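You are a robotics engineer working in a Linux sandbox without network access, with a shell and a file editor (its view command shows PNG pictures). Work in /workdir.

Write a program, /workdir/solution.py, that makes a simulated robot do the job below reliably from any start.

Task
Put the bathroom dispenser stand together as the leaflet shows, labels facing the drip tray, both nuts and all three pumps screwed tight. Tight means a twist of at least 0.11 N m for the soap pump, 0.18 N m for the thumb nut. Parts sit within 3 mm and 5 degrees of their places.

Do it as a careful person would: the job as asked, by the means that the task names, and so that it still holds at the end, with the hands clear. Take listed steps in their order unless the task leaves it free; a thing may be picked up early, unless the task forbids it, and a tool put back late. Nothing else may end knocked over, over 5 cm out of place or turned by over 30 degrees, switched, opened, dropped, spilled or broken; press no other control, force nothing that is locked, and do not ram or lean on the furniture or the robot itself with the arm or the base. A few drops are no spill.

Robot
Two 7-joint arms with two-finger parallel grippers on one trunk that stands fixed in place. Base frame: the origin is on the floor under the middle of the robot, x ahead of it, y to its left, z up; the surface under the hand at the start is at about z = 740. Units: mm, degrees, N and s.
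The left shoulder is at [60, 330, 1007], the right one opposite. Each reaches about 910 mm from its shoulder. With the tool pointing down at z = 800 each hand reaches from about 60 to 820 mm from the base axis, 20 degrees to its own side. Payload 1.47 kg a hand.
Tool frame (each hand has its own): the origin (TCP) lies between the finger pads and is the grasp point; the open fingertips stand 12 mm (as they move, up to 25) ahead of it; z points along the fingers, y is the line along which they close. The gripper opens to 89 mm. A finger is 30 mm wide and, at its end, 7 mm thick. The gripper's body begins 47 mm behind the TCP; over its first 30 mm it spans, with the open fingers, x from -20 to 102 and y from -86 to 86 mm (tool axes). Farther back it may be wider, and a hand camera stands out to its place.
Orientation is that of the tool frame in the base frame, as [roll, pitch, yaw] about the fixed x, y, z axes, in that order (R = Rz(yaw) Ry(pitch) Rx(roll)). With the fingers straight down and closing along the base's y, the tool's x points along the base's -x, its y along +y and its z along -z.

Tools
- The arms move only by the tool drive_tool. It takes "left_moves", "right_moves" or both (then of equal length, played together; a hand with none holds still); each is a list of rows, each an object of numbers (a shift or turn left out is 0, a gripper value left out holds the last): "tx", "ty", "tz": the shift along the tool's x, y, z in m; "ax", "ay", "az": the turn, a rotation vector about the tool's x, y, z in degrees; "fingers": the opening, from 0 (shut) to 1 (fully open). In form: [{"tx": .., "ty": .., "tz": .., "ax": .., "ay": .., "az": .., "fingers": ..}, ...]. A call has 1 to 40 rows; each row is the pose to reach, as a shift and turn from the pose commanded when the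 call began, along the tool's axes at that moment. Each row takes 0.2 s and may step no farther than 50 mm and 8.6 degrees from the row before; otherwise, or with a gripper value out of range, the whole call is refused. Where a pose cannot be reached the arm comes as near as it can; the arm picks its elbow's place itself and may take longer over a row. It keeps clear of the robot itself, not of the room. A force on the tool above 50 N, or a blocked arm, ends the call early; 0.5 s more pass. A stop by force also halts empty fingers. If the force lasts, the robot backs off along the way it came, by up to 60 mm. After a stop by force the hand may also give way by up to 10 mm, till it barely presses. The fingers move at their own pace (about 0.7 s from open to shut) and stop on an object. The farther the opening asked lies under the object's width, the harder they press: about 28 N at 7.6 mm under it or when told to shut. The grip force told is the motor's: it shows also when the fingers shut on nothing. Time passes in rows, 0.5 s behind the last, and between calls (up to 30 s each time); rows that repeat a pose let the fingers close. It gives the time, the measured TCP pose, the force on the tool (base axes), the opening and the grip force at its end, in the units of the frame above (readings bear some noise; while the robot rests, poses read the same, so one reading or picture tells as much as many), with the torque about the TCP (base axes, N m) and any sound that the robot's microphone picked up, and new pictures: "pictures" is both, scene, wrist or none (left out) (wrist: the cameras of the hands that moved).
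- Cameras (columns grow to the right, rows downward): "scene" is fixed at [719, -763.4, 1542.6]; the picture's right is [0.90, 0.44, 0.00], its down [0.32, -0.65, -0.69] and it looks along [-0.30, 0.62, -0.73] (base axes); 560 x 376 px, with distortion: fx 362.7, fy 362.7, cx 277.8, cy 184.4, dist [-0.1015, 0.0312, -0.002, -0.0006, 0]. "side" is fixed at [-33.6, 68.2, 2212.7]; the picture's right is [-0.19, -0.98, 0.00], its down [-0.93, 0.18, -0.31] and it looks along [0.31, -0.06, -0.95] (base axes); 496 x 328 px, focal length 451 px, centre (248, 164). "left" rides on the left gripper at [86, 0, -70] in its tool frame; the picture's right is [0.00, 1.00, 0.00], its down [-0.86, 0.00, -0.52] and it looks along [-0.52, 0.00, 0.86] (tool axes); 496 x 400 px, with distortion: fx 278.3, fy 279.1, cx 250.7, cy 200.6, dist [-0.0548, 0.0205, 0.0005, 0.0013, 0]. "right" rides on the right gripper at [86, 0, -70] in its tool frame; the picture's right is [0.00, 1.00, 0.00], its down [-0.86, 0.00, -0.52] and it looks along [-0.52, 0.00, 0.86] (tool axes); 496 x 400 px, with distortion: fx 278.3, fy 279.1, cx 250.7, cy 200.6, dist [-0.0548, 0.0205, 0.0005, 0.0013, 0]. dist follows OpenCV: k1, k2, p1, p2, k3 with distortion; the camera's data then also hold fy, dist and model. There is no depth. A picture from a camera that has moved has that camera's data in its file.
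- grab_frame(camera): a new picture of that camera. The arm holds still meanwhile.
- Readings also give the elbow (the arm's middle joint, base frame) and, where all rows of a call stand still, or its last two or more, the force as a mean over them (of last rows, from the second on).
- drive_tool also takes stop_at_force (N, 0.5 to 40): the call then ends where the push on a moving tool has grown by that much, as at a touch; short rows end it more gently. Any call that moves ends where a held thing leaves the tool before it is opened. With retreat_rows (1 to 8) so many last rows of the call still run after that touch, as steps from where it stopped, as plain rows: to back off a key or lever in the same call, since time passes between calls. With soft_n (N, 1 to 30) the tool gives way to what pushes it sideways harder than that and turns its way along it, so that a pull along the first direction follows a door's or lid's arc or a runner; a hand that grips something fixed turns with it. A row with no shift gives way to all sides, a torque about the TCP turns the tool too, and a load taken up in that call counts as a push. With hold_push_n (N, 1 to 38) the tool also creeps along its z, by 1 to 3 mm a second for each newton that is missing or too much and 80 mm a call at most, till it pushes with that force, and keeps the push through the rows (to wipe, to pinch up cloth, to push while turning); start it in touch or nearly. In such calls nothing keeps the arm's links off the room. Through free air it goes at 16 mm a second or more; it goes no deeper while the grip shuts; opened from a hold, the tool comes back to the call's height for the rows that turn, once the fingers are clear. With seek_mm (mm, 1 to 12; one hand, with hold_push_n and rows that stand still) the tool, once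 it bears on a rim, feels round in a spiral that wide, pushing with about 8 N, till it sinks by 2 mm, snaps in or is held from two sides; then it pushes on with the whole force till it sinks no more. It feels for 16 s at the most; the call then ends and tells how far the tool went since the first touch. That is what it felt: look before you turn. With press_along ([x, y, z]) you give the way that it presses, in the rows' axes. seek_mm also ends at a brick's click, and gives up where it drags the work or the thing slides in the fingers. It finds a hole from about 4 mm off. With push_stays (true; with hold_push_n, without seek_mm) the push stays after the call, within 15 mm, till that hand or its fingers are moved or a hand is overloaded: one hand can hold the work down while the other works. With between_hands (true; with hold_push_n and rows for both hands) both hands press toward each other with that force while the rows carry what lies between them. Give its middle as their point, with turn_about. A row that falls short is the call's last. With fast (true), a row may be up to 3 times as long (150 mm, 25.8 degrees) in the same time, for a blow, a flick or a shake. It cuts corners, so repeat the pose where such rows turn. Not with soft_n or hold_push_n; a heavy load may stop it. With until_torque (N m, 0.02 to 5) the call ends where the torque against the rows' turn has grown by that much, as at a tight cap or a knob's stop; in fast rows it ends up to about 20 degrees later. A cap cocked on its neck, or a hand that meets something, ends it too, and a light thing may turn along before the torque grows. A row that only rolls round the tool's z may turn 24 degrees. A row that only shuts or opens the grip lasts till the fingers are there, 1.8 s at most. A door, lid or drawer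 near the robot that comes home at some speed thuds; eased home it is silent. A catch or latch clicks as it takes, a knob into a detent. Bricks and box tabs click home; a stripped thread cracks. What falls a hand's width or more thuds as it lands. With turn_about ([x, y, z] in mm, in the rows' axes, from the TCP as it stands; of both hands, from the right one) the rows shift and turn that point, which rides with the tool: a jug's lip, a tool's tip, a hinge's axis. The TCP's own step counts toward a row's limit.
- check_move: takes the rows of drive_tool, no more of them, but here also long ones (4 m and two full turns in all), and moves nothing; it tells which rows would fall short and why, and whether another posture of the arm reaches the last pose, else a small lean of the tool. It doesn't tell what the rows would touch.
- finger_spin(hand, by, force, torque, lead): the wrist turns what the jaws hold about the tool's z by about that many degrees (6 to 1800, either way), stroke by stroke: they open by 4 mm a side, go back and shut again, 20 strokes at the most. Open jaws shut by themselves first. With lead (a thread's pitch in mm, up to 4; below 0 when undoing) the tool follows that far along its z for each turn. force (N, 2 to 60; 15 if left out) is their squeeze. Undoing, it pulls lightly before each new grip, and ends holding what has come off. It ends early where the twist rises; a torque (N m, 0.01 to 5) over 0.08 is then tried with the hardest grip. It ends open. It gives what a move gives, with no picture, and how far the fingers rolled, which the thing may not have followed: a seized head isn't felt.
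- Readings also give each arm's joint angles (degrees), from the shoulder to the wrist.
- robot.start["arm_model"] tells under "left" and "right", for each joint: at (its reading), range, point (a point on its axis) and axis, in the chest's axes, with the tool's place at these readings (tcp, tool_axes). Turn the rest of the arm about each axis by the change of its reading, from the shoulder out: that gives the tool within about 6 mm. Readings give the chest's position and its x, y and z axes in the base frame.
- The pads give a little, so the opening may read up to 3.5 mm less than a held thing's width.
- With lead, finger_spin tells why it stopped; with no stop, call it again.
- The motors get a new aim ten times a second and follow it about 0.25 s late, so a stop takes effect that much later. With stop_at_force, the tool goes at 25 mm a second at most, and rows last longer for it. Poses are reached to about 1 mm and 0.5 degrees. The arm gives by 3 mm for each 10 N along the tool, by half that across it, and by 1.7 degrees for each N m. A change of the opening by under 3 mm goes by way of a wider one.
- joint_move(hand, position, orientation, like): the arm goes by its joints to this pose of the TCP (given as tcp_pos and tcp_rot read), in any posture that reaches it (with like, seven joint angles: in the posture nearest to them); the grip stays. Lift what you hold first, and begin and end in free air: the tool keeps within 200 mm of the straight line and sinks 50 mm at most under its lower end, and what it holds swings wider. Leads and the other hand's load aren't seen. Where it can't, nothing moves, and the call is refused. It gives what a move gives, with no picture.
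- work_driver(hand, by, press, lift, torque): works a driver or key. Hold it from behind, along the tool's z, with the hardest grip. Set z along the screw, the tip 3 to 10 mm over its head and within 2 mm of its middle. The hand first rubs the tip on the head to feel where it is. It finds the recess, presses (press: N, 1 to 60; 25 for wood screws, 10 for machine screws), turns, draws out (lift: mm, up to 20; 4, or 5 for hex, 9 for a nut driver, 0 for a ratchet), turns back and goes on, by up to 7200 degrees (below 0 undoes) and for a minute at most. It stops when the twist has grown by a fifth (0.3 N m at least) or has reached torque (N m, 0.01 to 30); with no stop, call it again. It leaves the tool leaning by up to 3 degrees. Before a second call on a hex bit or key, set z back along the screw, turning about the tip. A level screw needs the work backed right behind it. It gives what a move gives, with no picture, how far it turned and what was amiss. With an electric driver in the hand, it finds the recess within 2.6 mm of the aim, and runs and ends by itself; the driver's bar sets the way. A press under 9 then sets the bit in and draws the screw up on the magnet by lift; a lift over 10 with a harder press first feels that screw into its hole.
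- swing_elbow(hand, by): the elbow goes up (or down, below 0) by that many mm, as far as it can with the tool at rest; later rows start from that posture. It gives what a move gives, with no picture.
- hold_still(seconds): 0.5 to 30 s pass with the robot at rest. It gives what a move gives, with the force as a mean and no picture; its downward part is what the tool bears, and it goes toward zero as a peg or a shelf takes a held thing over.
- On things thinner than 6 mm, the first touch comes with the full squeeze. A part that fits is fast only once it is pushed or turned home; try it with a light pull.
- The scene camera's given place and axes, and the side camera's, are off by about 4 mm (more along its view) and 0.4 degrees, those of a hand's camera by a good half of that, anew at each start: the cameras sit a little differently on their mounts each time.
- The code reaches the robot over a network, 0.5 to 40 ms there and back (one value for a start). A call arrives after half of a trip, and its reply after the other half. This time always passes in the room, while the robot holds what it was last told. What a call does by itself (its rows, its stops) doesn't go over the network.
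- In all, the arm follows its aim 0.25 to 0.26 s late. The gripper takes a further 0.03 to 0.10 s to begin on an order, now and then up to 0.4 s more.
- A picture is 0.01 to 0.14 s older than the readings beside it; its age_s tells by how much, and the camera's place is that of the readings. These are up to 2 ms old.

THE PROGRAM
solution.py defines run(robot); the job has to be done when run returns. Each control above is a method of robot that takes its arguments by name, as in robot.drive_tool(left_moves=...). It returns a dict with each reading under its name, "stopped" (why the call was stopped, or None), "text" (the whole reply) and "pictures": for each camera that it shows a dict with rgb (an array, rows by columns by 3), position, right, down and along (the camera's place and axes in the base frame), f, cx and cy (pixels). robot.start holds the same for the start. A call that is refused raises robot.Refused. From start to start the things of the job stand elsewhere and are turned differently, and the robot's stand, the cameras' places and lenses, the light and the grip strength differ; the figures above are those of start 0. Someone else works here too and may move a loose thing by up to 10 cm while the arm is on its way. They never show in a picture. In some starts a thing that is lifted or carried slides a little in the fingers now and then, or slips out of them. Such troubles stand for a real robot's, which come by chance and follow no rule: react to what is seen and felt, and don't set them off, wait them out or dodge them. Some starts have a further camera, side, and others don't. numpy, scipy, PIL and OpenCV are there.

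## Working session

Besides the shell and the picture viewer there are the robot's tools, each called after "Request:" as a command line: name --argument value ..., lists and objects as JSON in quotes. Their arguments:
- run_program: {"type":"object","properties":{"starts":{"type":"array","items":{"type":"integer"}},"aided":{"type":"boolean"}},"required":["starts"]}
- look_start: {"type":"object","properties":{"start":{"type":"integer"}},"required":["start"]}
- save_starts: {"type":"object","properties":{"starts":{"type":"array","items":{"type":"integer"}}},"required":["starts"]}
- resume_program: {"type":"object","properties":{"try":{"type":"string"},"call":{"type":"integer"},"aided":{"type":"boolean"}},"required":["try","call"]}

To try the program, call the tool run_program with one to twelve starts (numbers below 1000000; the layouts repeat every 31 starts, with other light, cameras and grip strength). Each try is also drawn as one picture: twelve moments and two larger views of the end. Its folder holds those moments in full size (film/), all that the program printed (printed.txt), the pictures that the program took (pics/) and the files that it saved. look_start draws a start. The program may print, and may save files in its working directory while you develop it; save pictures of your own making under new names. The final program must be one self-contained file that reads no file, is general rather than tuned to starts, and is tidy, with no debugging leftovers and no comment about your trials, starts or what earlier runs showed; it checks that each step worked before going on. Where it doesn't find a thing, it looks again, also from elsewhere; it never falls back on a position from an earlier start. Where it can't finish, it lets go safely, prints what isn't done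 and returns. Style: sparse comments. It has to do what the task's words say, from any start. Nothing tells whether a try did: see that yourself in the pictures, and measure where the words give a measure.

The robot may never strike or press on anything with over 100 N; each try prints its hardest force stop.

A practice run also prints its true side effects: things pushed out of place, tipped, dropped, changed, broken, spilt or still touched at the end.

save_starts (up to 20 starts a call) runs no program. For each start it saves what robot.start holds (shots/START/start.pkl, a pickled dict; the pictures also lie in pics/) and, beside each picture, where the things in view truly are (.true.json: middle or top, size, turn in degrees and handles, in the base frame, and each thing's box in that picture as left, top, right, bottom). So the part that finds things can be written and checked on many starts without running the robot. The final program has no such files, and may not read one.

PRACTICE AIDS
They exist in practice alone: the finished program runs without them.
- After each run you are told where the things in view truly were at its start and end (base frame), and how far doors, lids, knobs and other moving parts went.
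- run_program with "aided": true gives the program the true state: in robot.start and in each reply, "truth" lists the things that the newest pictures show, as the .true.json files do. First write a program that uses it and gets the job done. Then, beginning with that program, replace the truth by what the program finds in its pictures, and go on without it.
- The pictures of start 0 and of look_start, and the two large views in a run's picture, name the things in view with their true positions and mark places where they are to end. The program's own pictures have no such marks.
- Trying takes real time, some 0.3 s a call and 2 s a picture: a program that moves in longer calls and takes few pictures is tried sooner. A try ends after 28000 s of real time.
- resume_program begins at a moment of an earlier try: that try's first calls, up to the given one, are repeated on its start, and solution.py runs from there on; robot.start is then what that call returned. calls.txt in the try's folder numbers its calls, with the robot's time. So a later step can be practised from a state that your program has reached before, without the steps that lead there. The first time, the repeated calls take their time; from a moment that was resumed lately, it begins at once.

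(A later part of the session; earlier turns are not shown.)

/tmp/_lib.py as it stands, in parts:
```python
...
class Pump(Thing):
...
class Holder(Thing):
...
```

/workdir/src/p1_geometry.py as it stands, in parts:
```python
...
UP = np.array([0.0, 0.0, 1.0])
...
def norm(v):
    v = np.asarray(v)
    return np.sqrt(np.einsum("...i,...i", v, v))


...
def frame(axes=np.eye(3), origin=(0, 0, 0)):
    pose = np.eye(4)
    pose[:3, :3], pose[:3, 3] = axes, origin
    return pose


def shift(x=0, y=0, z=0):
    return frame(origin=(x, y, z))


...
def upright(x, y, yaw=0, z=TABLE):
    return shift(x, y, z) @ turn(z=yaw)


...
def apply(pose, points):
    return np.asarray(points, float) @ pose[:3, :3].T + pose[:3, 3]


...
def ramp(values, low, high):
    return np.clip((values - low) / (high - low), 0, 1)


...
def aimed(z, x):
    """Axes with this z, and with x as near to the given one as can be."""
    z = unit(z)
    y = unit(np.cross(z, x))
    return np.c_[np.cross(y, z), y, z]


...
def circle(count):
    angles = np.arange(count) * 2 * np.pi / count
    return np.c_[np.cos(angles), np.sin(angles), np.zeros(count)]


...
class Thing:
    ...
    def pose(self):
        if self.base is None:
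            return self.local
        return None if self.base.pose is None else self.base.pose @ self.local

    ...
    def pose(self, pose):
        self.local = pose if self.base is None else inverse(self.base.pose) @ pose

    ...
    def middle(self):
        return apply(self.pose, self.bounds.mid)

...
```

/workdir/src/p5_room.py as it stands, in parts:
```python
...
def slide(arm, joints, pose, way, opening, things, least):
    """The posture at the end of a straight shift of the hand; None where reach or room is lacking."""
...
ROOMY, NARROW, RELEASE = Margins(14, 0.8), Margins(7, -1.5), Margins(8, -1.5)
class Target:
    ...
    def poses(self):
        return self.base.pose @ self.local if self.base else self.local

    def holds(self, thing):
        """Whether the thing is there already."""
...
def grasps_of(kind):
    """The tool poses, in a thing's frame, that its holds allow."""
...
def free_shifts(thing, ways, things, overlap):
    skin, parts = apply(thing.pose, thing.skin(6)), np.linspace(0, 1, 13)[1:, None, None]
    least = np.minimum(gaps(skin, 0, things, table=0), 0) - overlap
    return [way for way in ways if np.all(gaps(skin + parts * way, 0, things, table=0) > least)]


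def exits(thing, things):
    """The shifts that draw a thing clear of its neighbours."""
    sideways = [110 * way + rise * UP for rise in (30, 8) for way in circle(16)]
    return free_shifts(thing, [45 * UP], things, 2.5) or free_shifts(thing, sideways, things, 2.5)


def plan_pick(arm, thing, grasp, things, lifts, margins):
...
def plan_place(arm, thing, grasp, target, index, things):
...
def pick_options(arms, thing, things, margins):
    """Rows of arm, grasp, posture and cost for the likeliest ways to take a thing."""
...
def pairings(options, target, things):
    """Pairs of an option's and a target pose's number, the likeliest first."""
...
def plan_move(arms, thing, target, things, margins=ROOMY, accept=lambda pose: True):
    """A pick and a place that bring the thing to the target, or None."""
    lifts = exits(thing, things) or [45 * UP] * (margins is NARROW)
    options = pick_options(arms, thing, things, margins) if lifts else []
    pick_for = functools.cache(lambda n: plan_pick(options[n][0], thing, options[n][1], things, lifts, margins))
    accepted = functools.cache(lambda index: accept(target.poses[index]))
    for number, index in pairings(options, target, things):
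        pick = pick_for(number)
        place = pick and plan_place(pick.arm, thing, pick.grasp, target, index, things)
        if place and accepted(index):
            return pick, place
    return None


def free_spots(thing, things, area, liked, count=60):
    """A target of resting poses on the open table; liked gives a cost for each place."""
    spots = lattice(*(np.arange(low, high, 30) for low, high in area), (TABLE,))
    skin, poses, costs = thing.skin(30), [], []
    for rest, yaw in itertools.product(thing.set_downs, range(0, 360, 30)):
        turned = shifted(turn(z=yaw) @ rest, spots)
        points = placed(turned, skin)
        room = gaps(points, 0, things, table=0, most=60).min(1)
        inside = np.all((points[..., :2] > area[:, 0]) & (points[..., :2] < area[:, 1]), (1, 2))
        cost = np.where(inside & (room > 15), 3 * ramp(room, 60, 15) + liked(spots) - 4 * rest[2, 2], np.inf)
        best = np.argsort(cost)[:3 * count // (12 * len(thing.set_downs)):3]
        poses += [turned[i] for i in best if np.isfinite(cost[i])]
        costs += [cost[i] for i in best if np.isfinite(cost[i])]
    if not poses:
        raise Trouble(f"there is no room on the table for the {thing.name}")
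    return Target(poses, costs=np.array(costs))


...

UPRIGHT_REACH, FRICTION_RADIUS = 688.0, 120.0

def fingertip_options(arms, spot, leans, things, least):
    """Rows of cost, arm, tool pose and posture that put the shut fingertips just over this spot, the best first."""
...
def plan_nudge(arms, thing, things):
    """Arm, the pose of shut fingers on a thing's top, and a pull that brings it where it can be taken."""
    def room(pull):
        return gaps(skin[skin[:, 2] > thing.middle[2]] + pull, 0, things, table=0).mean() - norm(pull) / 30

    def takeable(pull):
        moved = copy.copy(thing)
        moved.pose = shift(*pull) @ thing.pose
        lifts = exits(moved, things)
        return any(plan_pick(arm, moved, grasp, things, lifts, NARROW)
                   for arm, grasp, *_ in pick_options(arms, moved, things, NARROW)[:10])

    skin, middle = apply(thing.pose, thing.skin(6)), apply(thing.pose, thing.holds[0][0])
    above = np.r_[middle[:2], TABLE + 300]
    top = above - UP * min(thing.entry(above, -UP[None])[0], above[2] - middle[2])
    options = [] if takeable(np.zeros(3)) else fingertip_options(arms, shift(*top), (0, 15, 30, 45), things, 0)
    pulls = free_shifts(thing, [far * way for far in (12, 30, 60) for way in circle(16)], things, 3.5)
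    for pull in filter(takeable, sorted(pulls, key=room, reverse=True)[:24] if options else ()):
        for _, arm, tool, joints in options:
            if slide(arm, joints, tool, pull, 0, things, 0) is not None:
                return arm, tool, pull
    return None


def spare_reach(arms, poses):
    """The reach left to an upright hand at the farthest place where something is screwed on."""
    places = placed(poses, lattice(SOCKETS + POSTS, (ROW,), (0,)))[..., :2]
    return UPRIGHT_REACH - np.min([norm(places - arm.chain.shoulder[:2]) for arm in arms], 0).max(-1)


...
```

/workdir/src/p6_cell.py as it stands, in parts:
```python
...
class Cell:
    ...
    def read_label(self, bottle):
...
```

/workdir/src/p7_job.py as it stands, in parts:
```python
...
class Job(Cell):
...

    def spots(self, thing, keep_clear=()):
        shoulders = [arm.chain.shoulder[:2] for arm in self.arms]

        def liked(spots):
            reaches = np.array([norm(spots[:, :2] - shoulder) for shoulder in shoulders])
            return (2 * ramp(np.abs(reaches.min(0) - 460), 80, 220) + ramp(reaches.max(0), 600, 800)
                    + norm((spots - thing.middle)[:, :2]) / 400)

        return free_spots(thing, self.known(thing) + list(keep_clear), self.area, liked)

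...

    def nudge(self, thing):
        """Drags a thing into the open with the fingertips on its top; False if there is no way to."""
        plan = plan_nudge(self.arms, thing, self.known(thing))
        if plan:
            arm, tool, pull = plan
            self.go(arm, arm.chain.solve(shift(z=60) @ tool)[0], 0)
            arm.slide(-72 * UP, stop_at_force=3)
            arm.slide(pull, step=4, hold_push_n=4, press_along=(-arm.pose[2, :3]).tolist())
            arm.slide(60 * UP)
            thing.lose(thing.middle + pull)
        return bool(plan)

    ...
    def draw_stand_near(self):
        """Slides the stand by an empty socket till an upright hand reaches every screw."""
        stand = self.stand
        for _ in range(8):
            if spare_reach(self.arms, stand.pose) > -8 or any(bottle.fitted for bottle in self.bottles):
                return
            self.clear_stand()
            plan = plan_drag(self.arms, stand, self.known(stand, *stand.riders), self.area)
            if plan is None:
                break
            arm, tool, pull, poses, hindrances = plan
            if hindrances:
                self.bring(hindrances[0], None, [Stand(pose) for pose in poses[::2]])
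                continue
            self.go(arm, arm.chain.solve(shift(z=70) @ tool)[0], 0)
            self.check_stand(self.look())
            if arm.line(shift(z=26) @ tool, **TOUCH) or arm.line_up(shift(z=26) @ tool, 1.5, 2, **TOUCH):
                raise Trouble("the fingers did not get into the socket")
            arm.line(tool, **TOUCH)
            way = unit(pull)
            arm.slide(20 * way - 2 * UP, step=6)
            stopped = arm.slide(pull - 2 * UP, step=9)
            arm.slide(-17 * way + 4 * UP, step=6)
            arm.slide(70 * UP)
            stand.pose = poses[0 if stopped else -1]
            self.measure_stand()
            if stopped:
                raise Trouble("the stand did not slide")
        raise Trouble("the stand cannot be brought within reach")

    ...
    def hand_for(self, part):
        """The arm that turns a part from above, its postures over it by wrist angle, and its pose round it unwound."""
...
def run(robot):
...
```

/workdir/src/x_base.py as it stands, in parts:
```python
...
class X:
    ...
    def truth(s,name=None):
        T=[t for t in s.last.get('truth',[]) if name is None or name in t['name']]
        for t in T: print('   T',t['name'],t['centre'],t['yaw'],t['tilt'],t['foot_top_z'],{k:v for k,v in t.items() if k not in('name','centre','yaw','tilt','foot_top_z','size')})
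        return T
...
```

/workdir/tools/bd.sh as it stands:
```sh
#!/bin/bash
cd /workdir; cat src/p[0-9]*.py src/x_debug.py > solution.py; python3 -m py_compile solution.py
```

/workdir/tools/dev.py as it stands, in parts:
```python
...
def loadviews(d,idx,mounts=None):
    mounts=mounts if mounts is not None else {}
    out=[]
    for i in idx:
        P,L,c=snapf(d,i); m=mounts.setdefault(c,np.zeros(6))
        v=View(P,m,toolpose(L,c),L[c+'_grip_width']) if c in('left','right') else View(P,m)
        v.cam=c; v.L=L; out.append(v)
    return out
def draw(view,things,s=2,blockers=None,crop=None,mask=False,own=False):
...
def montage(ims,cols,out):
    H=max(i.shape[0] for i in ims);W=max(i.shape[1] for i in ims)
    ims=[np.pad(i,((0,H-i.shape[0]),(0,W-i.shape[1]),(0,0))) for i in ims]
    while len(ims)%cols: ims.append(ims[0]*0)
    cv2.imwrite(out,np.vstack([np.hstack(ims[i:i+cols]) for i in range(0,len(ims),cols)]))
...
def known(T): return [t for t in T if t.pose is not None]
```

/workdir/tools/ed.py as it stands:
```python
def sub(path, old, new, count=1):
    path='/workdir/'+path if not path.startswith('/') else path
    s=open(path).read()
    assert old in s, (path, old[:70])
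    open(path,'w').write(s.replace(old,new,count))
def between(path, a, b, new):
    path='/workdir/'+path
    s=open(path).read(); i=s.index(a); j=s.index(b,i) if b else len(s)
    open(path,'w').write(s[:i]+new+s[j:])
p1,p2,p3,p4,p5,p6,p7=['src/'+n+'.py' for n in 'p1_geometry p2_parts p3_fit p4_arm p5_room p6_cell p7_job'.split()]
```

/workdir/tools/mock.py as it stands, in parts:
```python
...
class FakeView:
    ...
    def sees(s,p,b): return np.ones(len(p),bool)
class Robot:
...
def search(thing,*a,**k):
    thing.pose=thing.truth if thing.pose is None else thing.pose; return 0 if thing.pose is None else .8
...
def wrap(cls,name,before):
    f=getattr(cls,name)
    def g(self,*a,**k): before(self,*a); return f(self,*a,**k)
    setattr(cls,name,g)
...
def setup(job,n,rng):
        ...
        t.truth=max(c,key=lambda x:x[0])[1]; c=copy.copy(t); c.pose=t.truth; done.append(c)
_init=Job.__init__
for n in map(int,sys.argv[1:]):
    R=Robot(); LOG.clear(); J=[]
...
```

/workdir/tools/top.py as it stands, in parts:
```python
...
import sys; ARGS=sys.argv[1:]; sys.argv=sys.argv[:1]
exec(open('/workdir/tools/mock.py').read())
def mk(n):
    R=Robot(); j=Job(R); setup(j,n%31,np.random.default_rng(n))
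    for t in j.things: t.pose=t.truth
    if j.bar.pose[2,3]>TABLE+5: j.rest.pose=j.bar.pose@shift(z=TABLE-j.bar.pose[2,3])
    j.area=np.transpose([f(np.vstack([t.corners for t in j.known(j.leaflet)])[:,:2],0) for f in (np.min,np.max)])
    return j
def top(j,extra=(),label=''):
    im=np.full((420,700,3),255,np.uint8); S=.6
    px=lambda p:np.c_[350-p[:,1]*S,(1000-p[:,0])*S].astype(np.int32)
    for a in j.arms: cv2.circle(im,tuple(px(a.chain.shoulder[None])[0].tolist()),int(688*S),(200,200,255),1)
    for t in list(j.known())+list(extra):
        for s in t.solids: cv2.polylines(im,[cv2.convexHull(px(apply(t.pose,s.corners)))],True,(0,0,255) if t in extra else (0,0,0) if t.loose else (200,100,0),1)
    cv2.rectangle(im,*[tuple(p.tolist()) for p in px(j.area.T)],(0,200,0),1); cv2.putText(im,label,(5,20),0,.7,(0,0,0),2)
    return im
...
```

```bash
cat /tmp/bash_jobs.1000/840933e7b5a1/stdout | tail -14; ps aux | grep python | head; cat /tmp/m1.txt /tmp/m2.txt
```

```text
Not in place: soap pump, soap pump, soap pump
43 cpu51 t584 c236 p67 drag[-100,80]0l10x-67 tray:r0 sham:l15 cond:l0 wash:l0 bar:l0 nut:l0 nut:r0* nut:l0 nudge:pump nudge:pump nudge:pump nudge:pump
the soap pump cannot be taken
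the soap pump cannot be taken
the soap pump cannot be taken
the soap pump cannot be taken
Not in place: soap pump, soap pump, soap pump
74 cpu44 t584 c236 p67 drag[-100,80]0l10x-67 tray:r0 sham:l15 cond:l0 wash:l0 bar:l0 nut:l0 nut:r0* nut:l0 nudge:pump nudge:pump nudge:pump nudge:pump
the soap pump cannot be taken
the soap pump cannot be taken
the soap pump cannot be taken
the soap pump cannot be taken
Not in place: soap pump, soap pump, soap pump
105 cpu51 t584 c236 p67 drag[-100,80]0l10x-67 tray:r0 sham:l15 cond:l0 wash:l0 bar:l0 nut:l0 nut:r0* nut:l0 nudge:pump nudge:pump nudge:pump nudge:pump
agent     3325  0.0  0.0   4320  2652 ?        S    02:00   0:00 grep python
t1 91s leafl 0.72 2/0 | holde 0.46 2/0 | bar 0.67 4/0 | tray 0.57 1/0 [8s] | stand 0.46 1/1 [9s] | green 0.58 4/1 | brown 0.56 4/2 | white 0.49 2/0 [9s] | pump 0.71 !!11/0 [9s] | pump 0.68 2/1 [10s] | pump 0.63 1/2 [9s] | nut 0.72 1/0 | nut 0.68 1/0 | pump 0.00 none [10s] | nut 0.24 !!423/0
t2 71s leafl 0.65 6/0 | holde 0.57 2/0 | bar 0.58 4/0 | tray 0.67 4/0 | stand 0.43 3/1 [9s] | green 0.59 !!3/6 | brown 0.70 4/0 [6s] | white 0.60 4/0 [6s] | pump 0.74 2/1 [7s] | pump 0.72 3/2 [7s] | pump 0.71 3/0 [6s] | nut 0.75 0/0 | nut 0.71 0/0 | pump 0.31 !!901/64 [6s] | nut 0.26 !!618/0
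t4 88s leafl 0.53 !!19/1 | holde 0.54 2/0 | bar 0.66 4/0 | tray 0.56 3/1 | stand 0.50 4/0 [8s] | green 0.67 3/1 | brown 0.63 4/1 [5s] | white 0.53 3/0 [9s] | pump 0.78 2/0 [10s] | pump 0.76 1/1 [10s] | pump 0.74 2/0 [10s] | nut 0.76 1/0 | nut 0.76 0/0 | pump 0.45 !!93/12 [10s] | nut 0.28 !!738/0
t8 100s leafl 0.66 2/0 | holde 0.34 1/0 | bar 0.73 2/0 | tray 0.45 4/0 [9s] | stand 0.43 2/1 [11s] | green 0.36 1/0 | brown 0.62 2/1 [6s] | white 0.53 2/0 [8s] | pump 0.69 2/1 [9s] | pump 0.61 3/2 [11s] | pump 0.45 2/0 [11s] | nut 0.75 2/0 | nut 0.69 1/0 | pump 0.19 !!345/2 [11s] | nut 0.23 !!668/0
15 82s leafl 0.61 8/1 | holde 0.50 5/0 | bar 0.64 2/0 | tray 0.45 5/0 [7s] | stand 0.45 3/0 [10s] | green 0.58 2/3 | brown 0.69 1/1 | white 0.55 1/0 [6s] | pump 0.75 1/2 [8s] | pump 0.73 1/2 [8s] | pump 0.70 1/1 [9s] | nut 0.75 0/0 | nut 0.75 1/0 | pump 0.22 !!218/5 [8s] | nut 0.31 !!132/0
18 83s leafl 0.66 4/0 | holde 0.43 1/0 | bar 0.66 2/0 | tray 0.59 3/0 [5s] | stand 0.57 2/0 [9s] | green 0.56 3/0 | brown 0.53 3/1 | white 0.54 2/0 [7s] | pump 0.71 1/1 [9s] | pump 0.70 2/2 [9s] | pump 0.69 2/1 [9s] | nut 0.75 1/0 | nut 0.65 0/0 | pump 0.23 !!242/16 [9s] | nut 0.25 !!541/0
20 81s leafl 0.62 3/0 | holde 0.63 2/0 | bar 0.55 2/0 | tray 0.74 2/1 [5s] | stand 0.55 2/0 [8s] | green 0.49 3/2 | brown 0.42 1/0 | white 0.51 2/0 [7s] | pump 0.75 1/1 [9s] | pump 0.74 2/1 [9s] | pump 0.55 1/0 [8s] | nut 0.76 1/0 | nut 0.75 1/0 | pump 0.34 !!289/75 [9s] | nut 0.28 !!433/0
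22 93s leafl 0.69 5/0 | holde 0.57 2/0 | bar 0.68 3/0 [5s] | tray 0.73 3/0 [6s] | stand 0.55 3/0 [9s] | green 0.55 3/0 | brown 0.61 2/1 [8s] | white 0.57 2/2 [7s] | pump 0.78 2/1 [9s] | pump 0.72 1/1 [9s] | pump 0.70 !!10/4 [11s] | nut 0.79 1/0 | nut 0.71 1/0 | pump 0.29 !!1021/25 [10s] | nut 0.34 !!955/0
```

```bash
cd /workdir; pkill -f tools/det.py; cat > /tmp/d3.py <<'EOF'
import sys; N=sys.argv[1:]; sys.argv=sys.argv[:1]
exec(open('/workdir/tools/top.py').read())
import faulthandler; faulthandler.dump_traceback_later(70,exit=True)
class L(list):
    def append(s,x): print(x,f'{time.process_time():.0f}',flush=True); list.append(s,x)
LOG=L()
wrap(Job,'bring',lambda j,t,*a: print('bring',t.name,t.middle,flush=True))
_pd=plan_drag
def plan_drag(*a):
    p=_pd(*a); print('drag',p and (p[2],[t.name for t in p[4]]),flush=True); return p
n=int(N[0]); R=Robot()
def init(self,r):
    global J; _init(self,r); setup(self,n%31,np.random.default_rng(n)); J=self
Job.__init__=init
run(R)
EOF
cat > /tmp/d4.py <<'EOF'
exec(open('/workdir/tools/dev.py').read())
d='runs/018_start12'; V=loadviews(d,range(8)); known=[]
for t,reg in [(Holder(),((650,950),(-400,0))),(Pump(),((820,950),(-300,-100)))]:
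    s=search(t,V,known,reg); known.append(t); print(t.name,s,t.pose.round(3).tolist())
ims=[draw(v,known,s=3,crop=(known[1].middle,200,150)) for v in V if v.sees(known[1].middle[None],()).any()]
montage(ims,3,'/workdir/view/show.png')
EOF
export OMP_NUM_THREADS=1 OPENBLAS_NUM_THREADS=1; python3 /tmp/d4.py & python3 /tmp/d3.py 19 2>&1 | tail -40; wait
```

```text
pump holder 0.5244865013837415 [[-0.258, -0.966, 0.0, 775.074], [0.966, -0.258, 0.0, -189.226], [0.0, 0.0, 1.0, 740.0], [0.0, 0.0, 0.0, 1.0]]
soap pump 0.5761834741282423 [[0.332, -0.928, 0.167, 856.075], [-0.14, -0.224, -0.964, -162.712], [0.933, 0.297, -0.205, 771.671], [0.0, 0.0, 0.0, 1.0]]
drag (array([-100.,   20.,    0.]), ['body wash'])
bring body wash [527.   63.  798.5]
wash:r0 9
drag (array([-100.,   20.,    0.]), [])
drag (array([-20.,  60.,   0.]), [])
bring drip tray [ 615.   -412.    747.75]
tray:r0 18
bring shampoo [700.  318.  798.5]
sham:l0 19
bring conditioner [544.  240.  798.5]
cond:l0 21
bring body wash [ 532.6  -105.95  798.5 ]
wash:l0 22
bring lock bar [782. 327. 757.]
nudge:bar 24
bar:l0 26
bring thumb nut [ 529.  -207.   748.7]
nut:r0 27
bring thumb nut [ 681.  -153.   748.7]
bring soap pump [ 691. -118.  771.]
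pump:r4 37
Timeout (0:01:10)!
Thread 0x00007f29f04b6780 (most recent call first):
  File "/tmp/_lib.py", line 1167 in gaps
  File "/tmp/_lib.py", line 1184 in arm_gap
  File "/tmp/_lib.py", line 1342 in plan_place
  File "/tmp/_lib.py", line 1402 in plan_move
  File "/tmp/_lib.py", line 1920 in plan_step
  File "/tmp/_lib.py", line 1939 in plan
  File "/tmp/_lib.py", line 1945 in <lambda>
  File "/tmp/_lib.py", line 1874 in carry
  File "/tmp/_lib.py", line 1945 in bring
  File "<string>", line 66 in g
  File "/tmp/_lib.py", line 2170 in fasten
  File "/tmp/_lib.py", line 2192 in assemble
  File "/tmp/_lib.py", line 2206 in run
  File "/tmp/d3.py", line 15 in <module>
```

View /workdir/view/show.png

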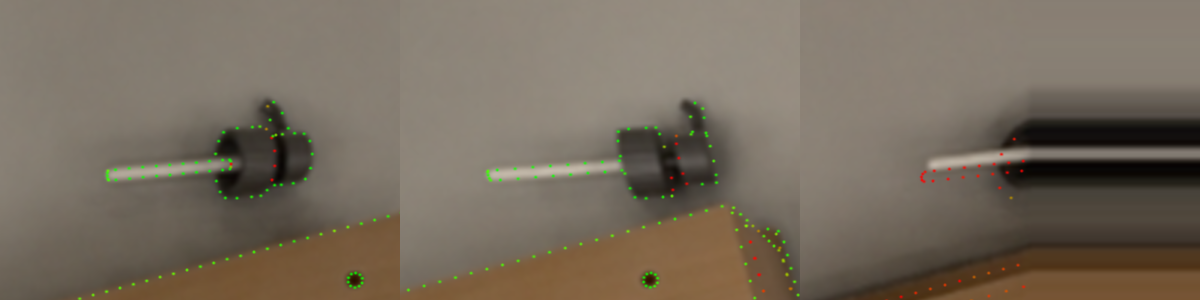

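```bash
cd /workdir; python3 - <<'EOF'
exec(open('/workdir/tools/ed.py').read())
sub(p5,"for far in (12, 30, 60) for way","for far in (12, 30, 60, 130) for way")
EOF
cat > /tmp/d5.py <<'EOF'
import sys; sys.argv=sys.argv[:1]
exec(open('/workdir/tools/top.py').read())
j=mk(0); arm=j.arms[1]; nut=j.nuts[0]
for az in (0,-20,-40):
  out=[]
  for d in range(670,712,4):
    p=arm.chain.shoulder[:2]+d*np.array([np.cos(np.radians(az)),np.sin(np.radians(az))])
    j.stand.pose=upright(*p,az)@shift(-126,-22); t=j.studs[1]
    g=[g for g in grasps_of(Nut) if g.pose[2,2]<-.99][0]
    ok=sum(plan_place(arm,nut,g,t,i,[j.stand]) is not None for i in range(12))
    nut.pose=t.poses[0]
    try: j.hand_for(nut); h=1
    except Trouble: h=0
    out.append(f'{d}:{ok}/{h}')
  print(az,*out)
j=mk(12); far=max(j.pumps,key=lambda p:p.middle[0])
P=np.array([[0.332, -0.928, 0.167, 856.075], [-0.14, -0.224, -0.964, -162.712], [0.933, 0.297, -0.205, 771.671], [0.0, 0.0, 0.0, 1.0]]); far.pose=frame(aimed(P[:3,2],P[:3,0]),P[:3,3])
things=[j.holder,j.leaflet]
print(len(pick_options(j.arms,far,things,NARROW)))
middle=apply(far.pose,far.holds[0][0]); print(middle)
for l in (15,20,25,30,35,40,45): print(l,len(fingertip_options(j.arms,shift(*middle+15.7*UP),(l,),things,0)),len(fingertip_options(j.arms,shift(*middle+15.7*UP),(l,),things,-4)),len(fingertip_options(j.arms,shift(*middle+15.7*UP),(l,),[],0)))
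t0=time.time(); print(plan_nudge(j.arms,far,things),time.time()-t0)
EOF
export OMP_NUM_THREADS=1 OPENBLAS_NUM_THREADS=1; python3 /tmp/d5.py
```

```text
0 670:11/1 674:11/1 678:11/1 682:11/1 686:11/1 690:0/1 694:0/1 698:0/1 702:0/0 706:0/0 710:0/0
-20 670:11/1 674:11/1 678:11/1 682:11/1 686:11/1 690:0/1 694:0/1 698:0/1 702:0/0 706:0/0 710:0/0
-40 670:11/1 674:11/1 678:11/1 682:11/1 686:11/1 690:0/1 694:0/1 698:0/1 702:0/1 706:0/1 710:0/1
0
[ 867.77 -230.22  757.32]
15 0 0 0
20 0 0 0
25 11 11 11
30 5 11 12
35 8 11 23
40 4 5 22
45 2 4 22
None 3.373582363128662
```

```bash
cd /workdir; python3 - <<'EOF'
exec(open('/workdir/tools/ed.py').read())
sub(p5,"UPRIGHT_REACH, FRICTION_RADIUS = 688.0","UPRIGHT_REACH, FRICTION_RADIUS = 684.0")
sub(p7,"spare_reach(self.arms, stand.pose) > -8","spare_reach(self.arms, stand.pose) > 0")
EOF
cat > /tmp/d5.py <<'EOF'
import sys; sys.argv=sys.argv[:1]
exec(open('/workdir/tools/top.py').read())
j=mk(12); far=max(j.pumps,key=lambda p:p.middle[0])
P=np.array([[0.332, -0.928, 0.167, 856.075], [-0.14, -0.224, -0.964, -162.712], [0.933, 0.297, -0.205, 771.671], [0.0, 0.0, 0.0, 1.0]]); far.pose=frame(aimed(P[:3,2],P[:3,0]),P[:3,3])
things=[j.holder,j.leaflet]; thing=far; arms=j.arms
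middle=apply(far.pose,far.holds[0][0])
options=fingertip_options(j.arms,shift(*middle+15.7*UP),(0,15,30,45),things,0); print(len(options))
def takeable(pull):
    moved = copy.copy(thing)
    moved.pose = shift(*pull) @ thing.pose
    lifts = exits(moved, things)
    return any(plan_pick(arm, moved, grasp, things, lifts, NARROW) for arm, grasp, *_ in pick_options(arms, moved, things, NARROW)[:10])
for pull in free_shifts(thing, [far * way for far in (30, 60, 100,130) for way in circle(24)], things, 3.5):
    t=takeable(pull); s=sum(slide(arm, joints, tool, pull, 0, things, 0) is not None for _,arm,tool,joints in options)
    if t or s: print(pull.round(),t,s,end=' | ')
EOF
export OMP_NUM_THREADS=1 OPENBLAS_NUM_THREADS=1; python3 /tmp/d5.py
```

```text
7
[30.  0.  0.] False 1 | [29.  8.  0.] False 1 | [26. 15.  0.] False 2 | [21. 21.  0.] False 5 | [15. 26.  0.] False 5 | [ 8. 29.  0.] False 5 | [ 0. 30.  0.] False 6 | [-8. 29.  0.] False 7 | [-15.  26.   0.] False 6 | [-21.  21.   0.] False 4 | [ -8. -29.   0.] False 3 | [ -0. -30.   0.] False 6 | [  8. -29.   0.] False 6 | [ 15. -26.   0.] False 6 | [ 21. -21.   0.] False 5 | [ 26. -15.   0.] False 5 | [29. -8.  0.] False 1 | [60.  0.  0.] False 1 | [58. 16.  0.] False 1 | [52. 30.  0.] False 1 | [42. 42.  0.] False 1 | [30. 52.  0.] False 1 | [16. 58.  0.] False 2 | [ 0. 60.  0.] False 5 | [-16.  58.   0.] False 6 | [-30.  52.   0.] False 3 | [-16. -58.   0.] True 0 | [ -0. -60.   0.] True 3 | [ 16. -58.   0.] False 6 | [ 30. -52.   0.] False 5 | [ 42. -42.   0.] False 1 | [ 52. -30.   0.] False 1 | [ 58. -16.   0.] False 1 | [26. 97.  0.] False 1 | [  0. 100.   0.] False 5 | [-26.  97.   0.] True 6 | [-26. -97.   0.] True 0 | [  -0. -100.    0.] True 1 | [ 26. -97.   0.] True 5 | [ 50. -87.   0.] True 1 | [ 34. 126.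   0.] False 1 | [  0. 130.   0.] True 2 | [-34. 126.   0.] True 6 | [  -0. -130.    0.] True 2 | [  34. -126.    0.] True 1 | [  65. -113.    0.] False 1 | 
```

```bash
cd /workdir; python3 - <<'EOF'
exec(open('/workdir/tools/ed.py').read())
sub(p5,"sorted(pulls, key=room, reverse=True)[:24] if options","sorted(pulls, key=room, reverse=True) if options")
sub('tools/mock.py',"_init=Job.__init__\n","""    if n==12:
        P=np.array([[0.332,-0.928,0.167,856.075],[-0.14,-0.224,-0.964,-162.712],[0.933,0.297,-0.205,771.671]]); max(job.pumps,key=lambda p:p.truth[0,3]).truth=frame(aimed(P[:3,2],P[:3,0]),P[:3,3])
_init=Job.__init__
""")
EOF
export OMP_NUM_THREADS=1 OPENBLAS_NUM_THREADS=1; (timeout 200 python3 tools/mock.py 19 16 > /tmp/m1.txt 2>&1 &  timeout 200 python3 tools/mock.py 12 8 > /tmp/m2.txt 2>&1; wait); cat /tmp/m1.txt /tmp/m2.txt; tools/bd.sh
```

```text
12 cpu61 t971 c444 p94 drag[-100,80]0l10x-67 drag[-60,-140]0l10x68 tray:r0 sham:l15 cond:l0 wash:l0 bar:l0 nut:l0 nut:r15* nut:r0 pump:r42>60 nudge:pump pump:r30w23*>35 pump:l12>90 pump:r29>75
8 cpu47 t880 c422 p92 drag[-140,20]1r10x3 sham:r0* drag[-140,20]0r10x3 tray:r0 sham:r0 cond:l0 wash:l0 bar:l0 nut:l0* nut:r0 nut:r0 pump:r27>75 pump:l32>75 pump:r15w23>0
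```

```bash
cd /workdir; export OMP_NUM_THREADS=1 OPENBLAS_NUM_THREADS=1; sed -i "s/^n=int(N\[0\])/wrap(Job,'fasten',lambda j,*a: print('spare',spare_reach(j.arms,j.stand.pose),j.stand.pose[:3,3],yaw_of(j.stand.pose)) or cv2.imwrite('\/workdir\/view\/top.png',top(j)))\nn=int(N[0])/" /tmp/d3.py; python3 /tmp/d3.py 19 2>&1 | tail -32 & timeout 100 python3 tools/mock.py 16; wait
```

```text
16 cpu29 t875 c407 p86 tray:r0x sham:l0 cond:l0 wash:r0 bar:l0 nut:l0 nut:r0 pump:l29>90 pump:r4*>4 pump:l27>75 pump:r45>60
drag (array([-100.,   20.,    0.]), ['body wash'])
bring body wash [527.   63.  798.5]
wash:r0 8
drag (array([-100.,   20.,    0.]), [])
drag (array([-20.,  60.,   0.]), [])
bring drip tray [ 615.   -412.    747.75]
tray:r0 16
bring shampoo [700.  318.  798.5]
sham:l0 17
bring conditioner [544.  240.  798.5]
cond:l0 18
bring body wash [ 532.6  -105.95  798.5 ]
wash:l0 20
bring lock bar [782. 327. 757.]
nudge:bar 21
bar:l0 23
spare 22.169026990842667 [624.26 121.12 740.  ] 36.98640302230192
bring thumb nut [ 529.  -207.   748.7]
nut:r0 26
spare 22.169026990842667 [624.26 121.12 740.  ] 36.98640302230192
bring thumb nut [ 681.  -153.   748.7]
bring soap pump [ 691. -118.  771.]
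pump:r4 35
Timeout (0:01:10)!
Thread 0x00007f75952f9780 (most recent call first):
  File "/tmp/_lib.py", line 265 in pose
  <invalid frame>
```

View /workdir/view/top.png

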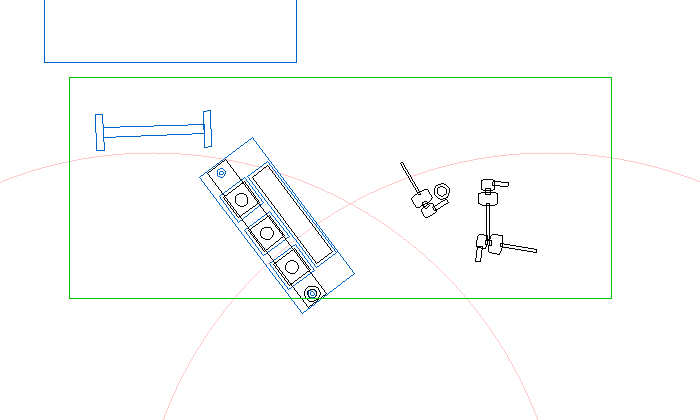

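```bash
cd /workdir; python3 - <<'EOF'
exec(open('/workdir/tools/ed.py').read())
between(p5,'''    accepted = functools.cache(lambda index''','''def free_spots''','''    rejected = []
    for number, index in pairings(options, target, things):
        spine = apply(target.poses[index], thing.spine)
        pick = all(norm(spine - other).max() > 1 for other in rejected) and pick_for(number)
        place = pick and plan_place(pick.arm, thing, pick.grasp, target, index, things)
        if place and accept(target.poses[index]):
            return pick, place
        rejected += [spine] * bool(place)
        if len(rejected) > 9:
            break
    return None


''')
sub(p5,'''        best = np.argsort(cost)[:3 * count // (12 * len(thing.set_downs)):3]''','''        best = np.argsort(cost)[yaw // 30 % 3:3 * count // (12 * len(thing.set_downs)):3]''')
between(p7,'''    def spots(self''','''    def nudge(''','''    def spots(self, thing, target=None, keep_clear=()):
        """Places on the table for a thing, if possible in easy reach of the arm that is nearest to its target."""
        def liked(spots):
            reaches = norm(spots[:, :2] - shoulders[:, None])
            onward = reaches[np.argmin(norm(target.poses[0, :2, 3] - shoulders))] if target else 0
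            return (2 * ramp(np.abs(reaches.min(0) - 460), 80, 220) + ramp(reaches.max(0), 600, 800)
                    + 4 * ramp(onward, 580, 720) + norm((spots - thing.middle)[:, :2]) / 400)

        shoulders = np.array([arm.chain.shoulder[:2] for arm in self.arms])
        return free_spots(thing, self.known(thing) + list(keep_clear), self.area, liked)

    def plan_step(self, thing, target, things, keep_clear, margins):
        """A move to the target, or else to a place on the table, if possible one that leads on to the target."""
        def leads_on(pose):
            moved = copy.copy(thing)
            moved.pose = pose
            return plan_move(self.arms, moved, target, things) is not None

        if isinstance(thing, Bottle) and target and not thing.label_found:
            self.read_label(thing)
            target = target if thing.label_found else None
        move = target and plan_move(self.arms, thing, target, things, margins)
        if move is None:
            spots = self.spots(thing, target, keep_clear)
            move = target and plan_move(self.arms, thing, spots, things, margins, leads_on)
            move = move or plan_move(self.arms, thing, spots, things, margins)
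        return move

''')
EOF
export OMP_NUM_THREADS=1 OPENBLAS_NUM_THREADS=1; (timeout 250 python3 tools/mock.py 19 27 9 > /tmp/m1.txt 2>&1 &  timeout 250 python3 tools/mock.py 14 4 18 21 > /tmp/m2.txt 2>&1; wait); cat /tmp/m1.txt /tmp/m2.txt; tools/bd.sh
```

```text
19 cpu59 t998 c454 p103 drag[-100,20]1l20x66 wash:r0* drag[-100,20]0l20x66 drag[-20,60]0l10x67 tray:r0 sham:l0 cond:l0 wash:l0 nudge:bar bar:l0 nut:r0 pump:r4*>4 nut:r0* nut:l0 pump:r12>90 pump:r12>90 pump:r57>45
27 cpu33 t892 c416 p89 tray:r0 sham:l15* sham:l0 cond:l0 wash:l0 bar:l0 nut:r15* nut:r0 nut:r0 pump:r4*>4 pump:l12>90 pump:r30>45 pump:r30>60
9 cpu42 t910 c421 p92 drag[-80,-20]1r0x0 pump:r12*>12 drag[-80,-20]0r0x0 tray:r0 sham:l30 cond:r15 wash:l0 bar:l15 nut:r15* nut:r0 nut:l15* nut:r0 pump:r32>75 pump:r27>75 pump:r17>90
14 cpu34 t892 c418 p87 tray:r0x sham:l0 cond:l0 wash:l0 bar:l0 nut:l30* nut:l0 nut:r0 pump:r27*>18 pump:r12>90 pump:l42>60 pump:r19>60
4 cpu33 t922 c419 p90 drag[-80,60]0l10x67 tray:r0 sham:l0 cond:l0 wash:l0 bar:l0 nut:r15* nut:r0 nut:r0* nut:l0 pump:l12>90 pump:r29>75 pump:r30>60
18 cpu34 t881 c416 p88 drag[-40,0]0l0x-0 tray:l0 sham:l0 cond:l0 wash:l0 bar:l0 nut:l0 pump:r33w4*>33 nut:r30* nut:r0 pump:l27>75 pump:r30>60 pump:r32>75
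21 cpu39 t934 c436 p91 drag[-40,-140]1r10x67 pump:r4*>4 drag[-40,-140]0r10x67 tray:r0 sham:l0 cond:l0 wash:l15 bar:l0 nut:r0 nut:r0 pump:l27>75 pump:r29*>29 pump:r42>60 pump:r34>60
```

Request:
run_program --starts '[112,105,121,94]' --aided true

```text
start 112: the program ran to its end; ended at 1368 s after 821 calls; force stops 0; side effects: none; picture: runs/028_start112/film.png
truly, at the start (base frame, mm): dispenser stand middle [722.0, 66.0, 803.0], turned 10.0 degrees; shampoo bottle middle [700.0, 318.0, 798.0], turned -114.0 degrees; conditioner bottle middle [544.0, 240.0, 798.0], turned 177.0 degrees; body wash bottle middle [527.0, 63.0, 798.0], turned 8.0 degrees; lock bar middle [782.0, 327.0, 757.0], turned -88.0 degrees; drip tray middle [615.0, -412.0, 748.0], turned -175.0 degrees; soap pump middle [581.0, -261.0, 759.0], turned -111.0 degrees; soap pump middle [691.0, -118.0, 771.0], turned -143.0 degrees; soap pump middle [649.0, -239.0, 758.0], turned -49.0 degrees; thumb nut middle [529.0, -207.0, 749.0], turned -107.0 degrees; thumb nut middle [681.0, -153.0, 749.0], turned 87.0 degrees
truly, at the end (base frame, mm): dispenser stand middle [625.0, 114.0, 803.0], turned 38.0 degrees; shampoo bottle middle [556.0, 87.0, 810.0], turned 38.0 degrees; conditioner bottle middle [611.0, 131.0, 810.0], turned 38.0 degrees; body wash bottle middle [666.0, 174.0, 810.0], turned 38.0 degrees; lock bar middle [611.0, 130.0, 851.0], turned -142.0 degrees; drip tray middle [644.0, 90.0, 760.0], turned -142.0 degrees; soap pump middle [673.0, 166.0, 845.0], turned 38.0 degrees; soap pump middle [560.0, 78.0, 845.0], turned 22.0 degrees; soap pump middle [615.0, 121.0, 845.0], turned 19.0 degrees; thumb nut middle [512.0, 53.0, 863.0],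 turned -122.0 degrees; thumb nut middle [710.0, 209.0, 863.0], turned 95.0 degrees
the fingers did not get to the soap pump
g0:85 d31:98 i84:34 i105:38 i125:31 i146:55 i179:93 f223:129 f307:258 f502:142 f595:14 r601:36 f616:145 f707:190 t1368 cpu219

start 105: the program ran to its end; ended at 2087 s after 993 calls; force stops 0; side effects: none; picture: runs/028_start105/film.png
truly, at the start (base frame, mm): dispenser stand middle [691.0, 92.0, 803.0], turned -31.0 degrees; shampoo bottle middle [795.0, 267.0, 798.0], turned 162.0 degrees; conditioner bottle middle [638.0, 444.0, 798.0], turned -82.0 degrees; body wash bottle middle [614.0, 300.0, 798.0], turned -136.0 degrees; lock bar middle [726.0, 430.0, 757.0], turned -92.0 degrees; drip tray middle [616.0, -201.0, 748.0], turned 71.0 degrees; soap pump middle [677.0, -321.0, 771.0], turned 65.0 degrees; soap pump middle [738.0, -347.0, 758.0], turned -155.0 degrees; soap pump middle [876.0, -208.0, 758.0], turned -23.0 degrees; thumb nut middle [463.0, 56.0, 749.0], turned -55.0 degrees; thumb nut middle [653.0, -69.0, 749.0], turned -7.0 degrees
truly, at the end (base frame, mm): dispenser stand middle [597.0, 186.0, 803.0], turned -23.0 degrees; shampoo bottle middle [540.0, 234.0, 810.0], turned -23.0 degrees; conditioner bottle middle [606.0, 205.0, 810.0], turned -23.0 degrees; body wash bottle middle [670.0, 179.0, 810.0], turned -23.0 degrees; lock bar middle [604.0, 206.0, 851.0], turned 157.0 degrees; drip tray middle [584.0, 158.0, 760.0], turned 157.0 degrees; soap pump middle [536.0, 225.0, 845.0], turned -23.0 degrees; soap pump middle [733.0, -351.0, 758.0], turned -165.0 degrees; soap pump middle [908.0, -271.0, 760.0], turned -24.0 degrees; thumb nut middle [489.0, 255.0, 863.0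], turned -76.0 degrees; thumb nut middle [721.0, 157.0, 863.0], turned -29.0 degrees
the shampoo slipped out
the soap pump cannot be taken
the soap pump cannot be taken
the soap pump cannot be taken
the soap pump cannot be taken
Not in place: soap pump, soap pump
g0:85 d32:45 i53:42 i77:17 r84:43 i106:108 i161:35 i187:33 i206:33 f230:123 f307:160 f398:379 r515:92 f556:142 f648:220 r753:45 f771:149 r838:42 f853:286 t2087 cpu503

start 121: the program ran to its end; ended at 1083 s after 650 calls; force stops 0; side effects: none; picture: runs/028_start121/film.png
truly, at the start (base frame, mm): dispenser stand middle [638.0, 4.0, 803.0], turned -89.0 degrees; shampoo bottle middle [484.0, 16.0, 798.0], turned -93.0 degrees; conditioner bottle middle [473.0, 333.0, 798.0], turned -25.0 degrees; body wash bottle middle [793.0, 97.0, 798.0], turned -65.0 degrees; lock bar middle [574.0, 323.0, 757.0], turned -104.0 degrees; drip tray middle [421.0, -298.0, 748.0], turned -90.0 degrees; soap pump middle [516.0, -145.0, 758.0], turned -170.0 degrees; soap pump middle [501.0, -254.0, 758.0], turned -46.0 degrees; soap pump middle [648.0, -214.0, 758.0], turned 58.0 degrees; thumb nut middle [746.0, 21.0, 749.0], turned -73.0 degrees; thumb nut middle [502.0, -346.0, 749.0], turned 43.0 degrees
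truly, at the end (base frame, mm): dispenser stand middle [638.0, 4.0, 803.0], turned -89.0 degrees; shampoo bottle middle [659.0, 74.0, 810.0], turned -89.0 degrees; conditioner bottle middle [660.0, 4.0, 810.0], turned -89.0 degrees; body wash bottle middle [661.0, -65.0, 810.0], turned -89.0 degrees; lock bar middle [660.0, 3.0, 851.0], turned -89.0 degrees; drip tray middle [608.0, 4.0, 760.0], turned -89.0 degrees; soap pump middle [666.0, 67.0, 845.0], turned 44.0 degrees; soap pump middle [652.0, -68.0, 845.0], turned -73.0 degrees; soap pump middle [650.0, 6.0, 845.0], turned -104.0 degrees; thumb nut middle [658.0, 130.0, 863.0], turned -117.0 degrees; thumb nut middle [662.0, -122.0, 863.0], turned 24.0 degrees
g0:87 i34:33 i51:41 i74:34 i93:32 i111:31 f132:170 f229:138 f314:156 f419:165 f524:172 t1083 cpu153

start 94: the program ran to its end; ended at 1486 s after 874 calls; force stops 0; side effects: none; picture: runs/028_start94/film.png
truly, at the start (base frame, mm): dispenser stand middle [722.0, 34.0, 803.0], turned 163.0 degrees; shampoo bottle middle [584.0, 392.0, 798.0], turned -153.0 degrees; conditioner bottle middle [699.0, 198.0, 798.0], turned -147.0 degrees; body wash bottle middle [551.0, 490.0, 798.0], turned 172.0 degrees; lock bar middle [758.0, 431.0, 757.0], turned -112.0 degrees; drip tray middle [536.0, -177.0, 748.0], turned -91.0 degrees; soap pump middle [505.0, -120.0, 754.0], turned -63.0 degrees; soap pump middle [653.0, -71.0, 758.0], turned 36.0 degrees; soap pump middle [501.0, -267.0, 752.0], turned 26.0 degrees; thumb nut middle [658.0, -198.0, 749.0], turned 9.0 degrees; thumb nut middle [466.0, -163.0, 749.0], turned -171.0 degrees
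truly, at the end (base frame, mm): dispenser stand middle [576.0, 102.0, 803.0], turned 121.0 degrees; shampoo bottle middle [593.0, 31.0, 810.0], turned 121.0 degrees; conditioner bottle middle [558.0, 91.0, 810.0], turned 121.0 degrees; body wash bottle middle [521.0, 151.0, 810.0], turned 121.0 degrees; lock bar middle [558.0, 91.0, 851.0], turned -59.0 degrees; drip tray middle [601.0, 118.0, 760.0], turned -59.0 degrees; soap pump middle [567.0, 96.0, 845.0], turned 121.0 degrees; soap pump middle [602.0, 36.0, 845.0], turned 120.0 degrees; soap pump middle [530.0, 155.0, 845.0], turned 115.0 degrees; thumb nut middle [623.0, -17.0, 863.0], turned 18.0 degrees; thumb nut middle [492.0, 199.0, 863.0], turned -133.0 degrees
the stand did not slide
the drip tray slipped out
the shampoo slipped out
g0:86 d31:56 r55:8 d61:82 i105:22 r113:36 i134:67 i159:14 r166:70 i207:75 i245:31 i265:33 i287:74 f344:131 f420:183 f530:155 f628:153 f736:185 t1486 cpu241
```

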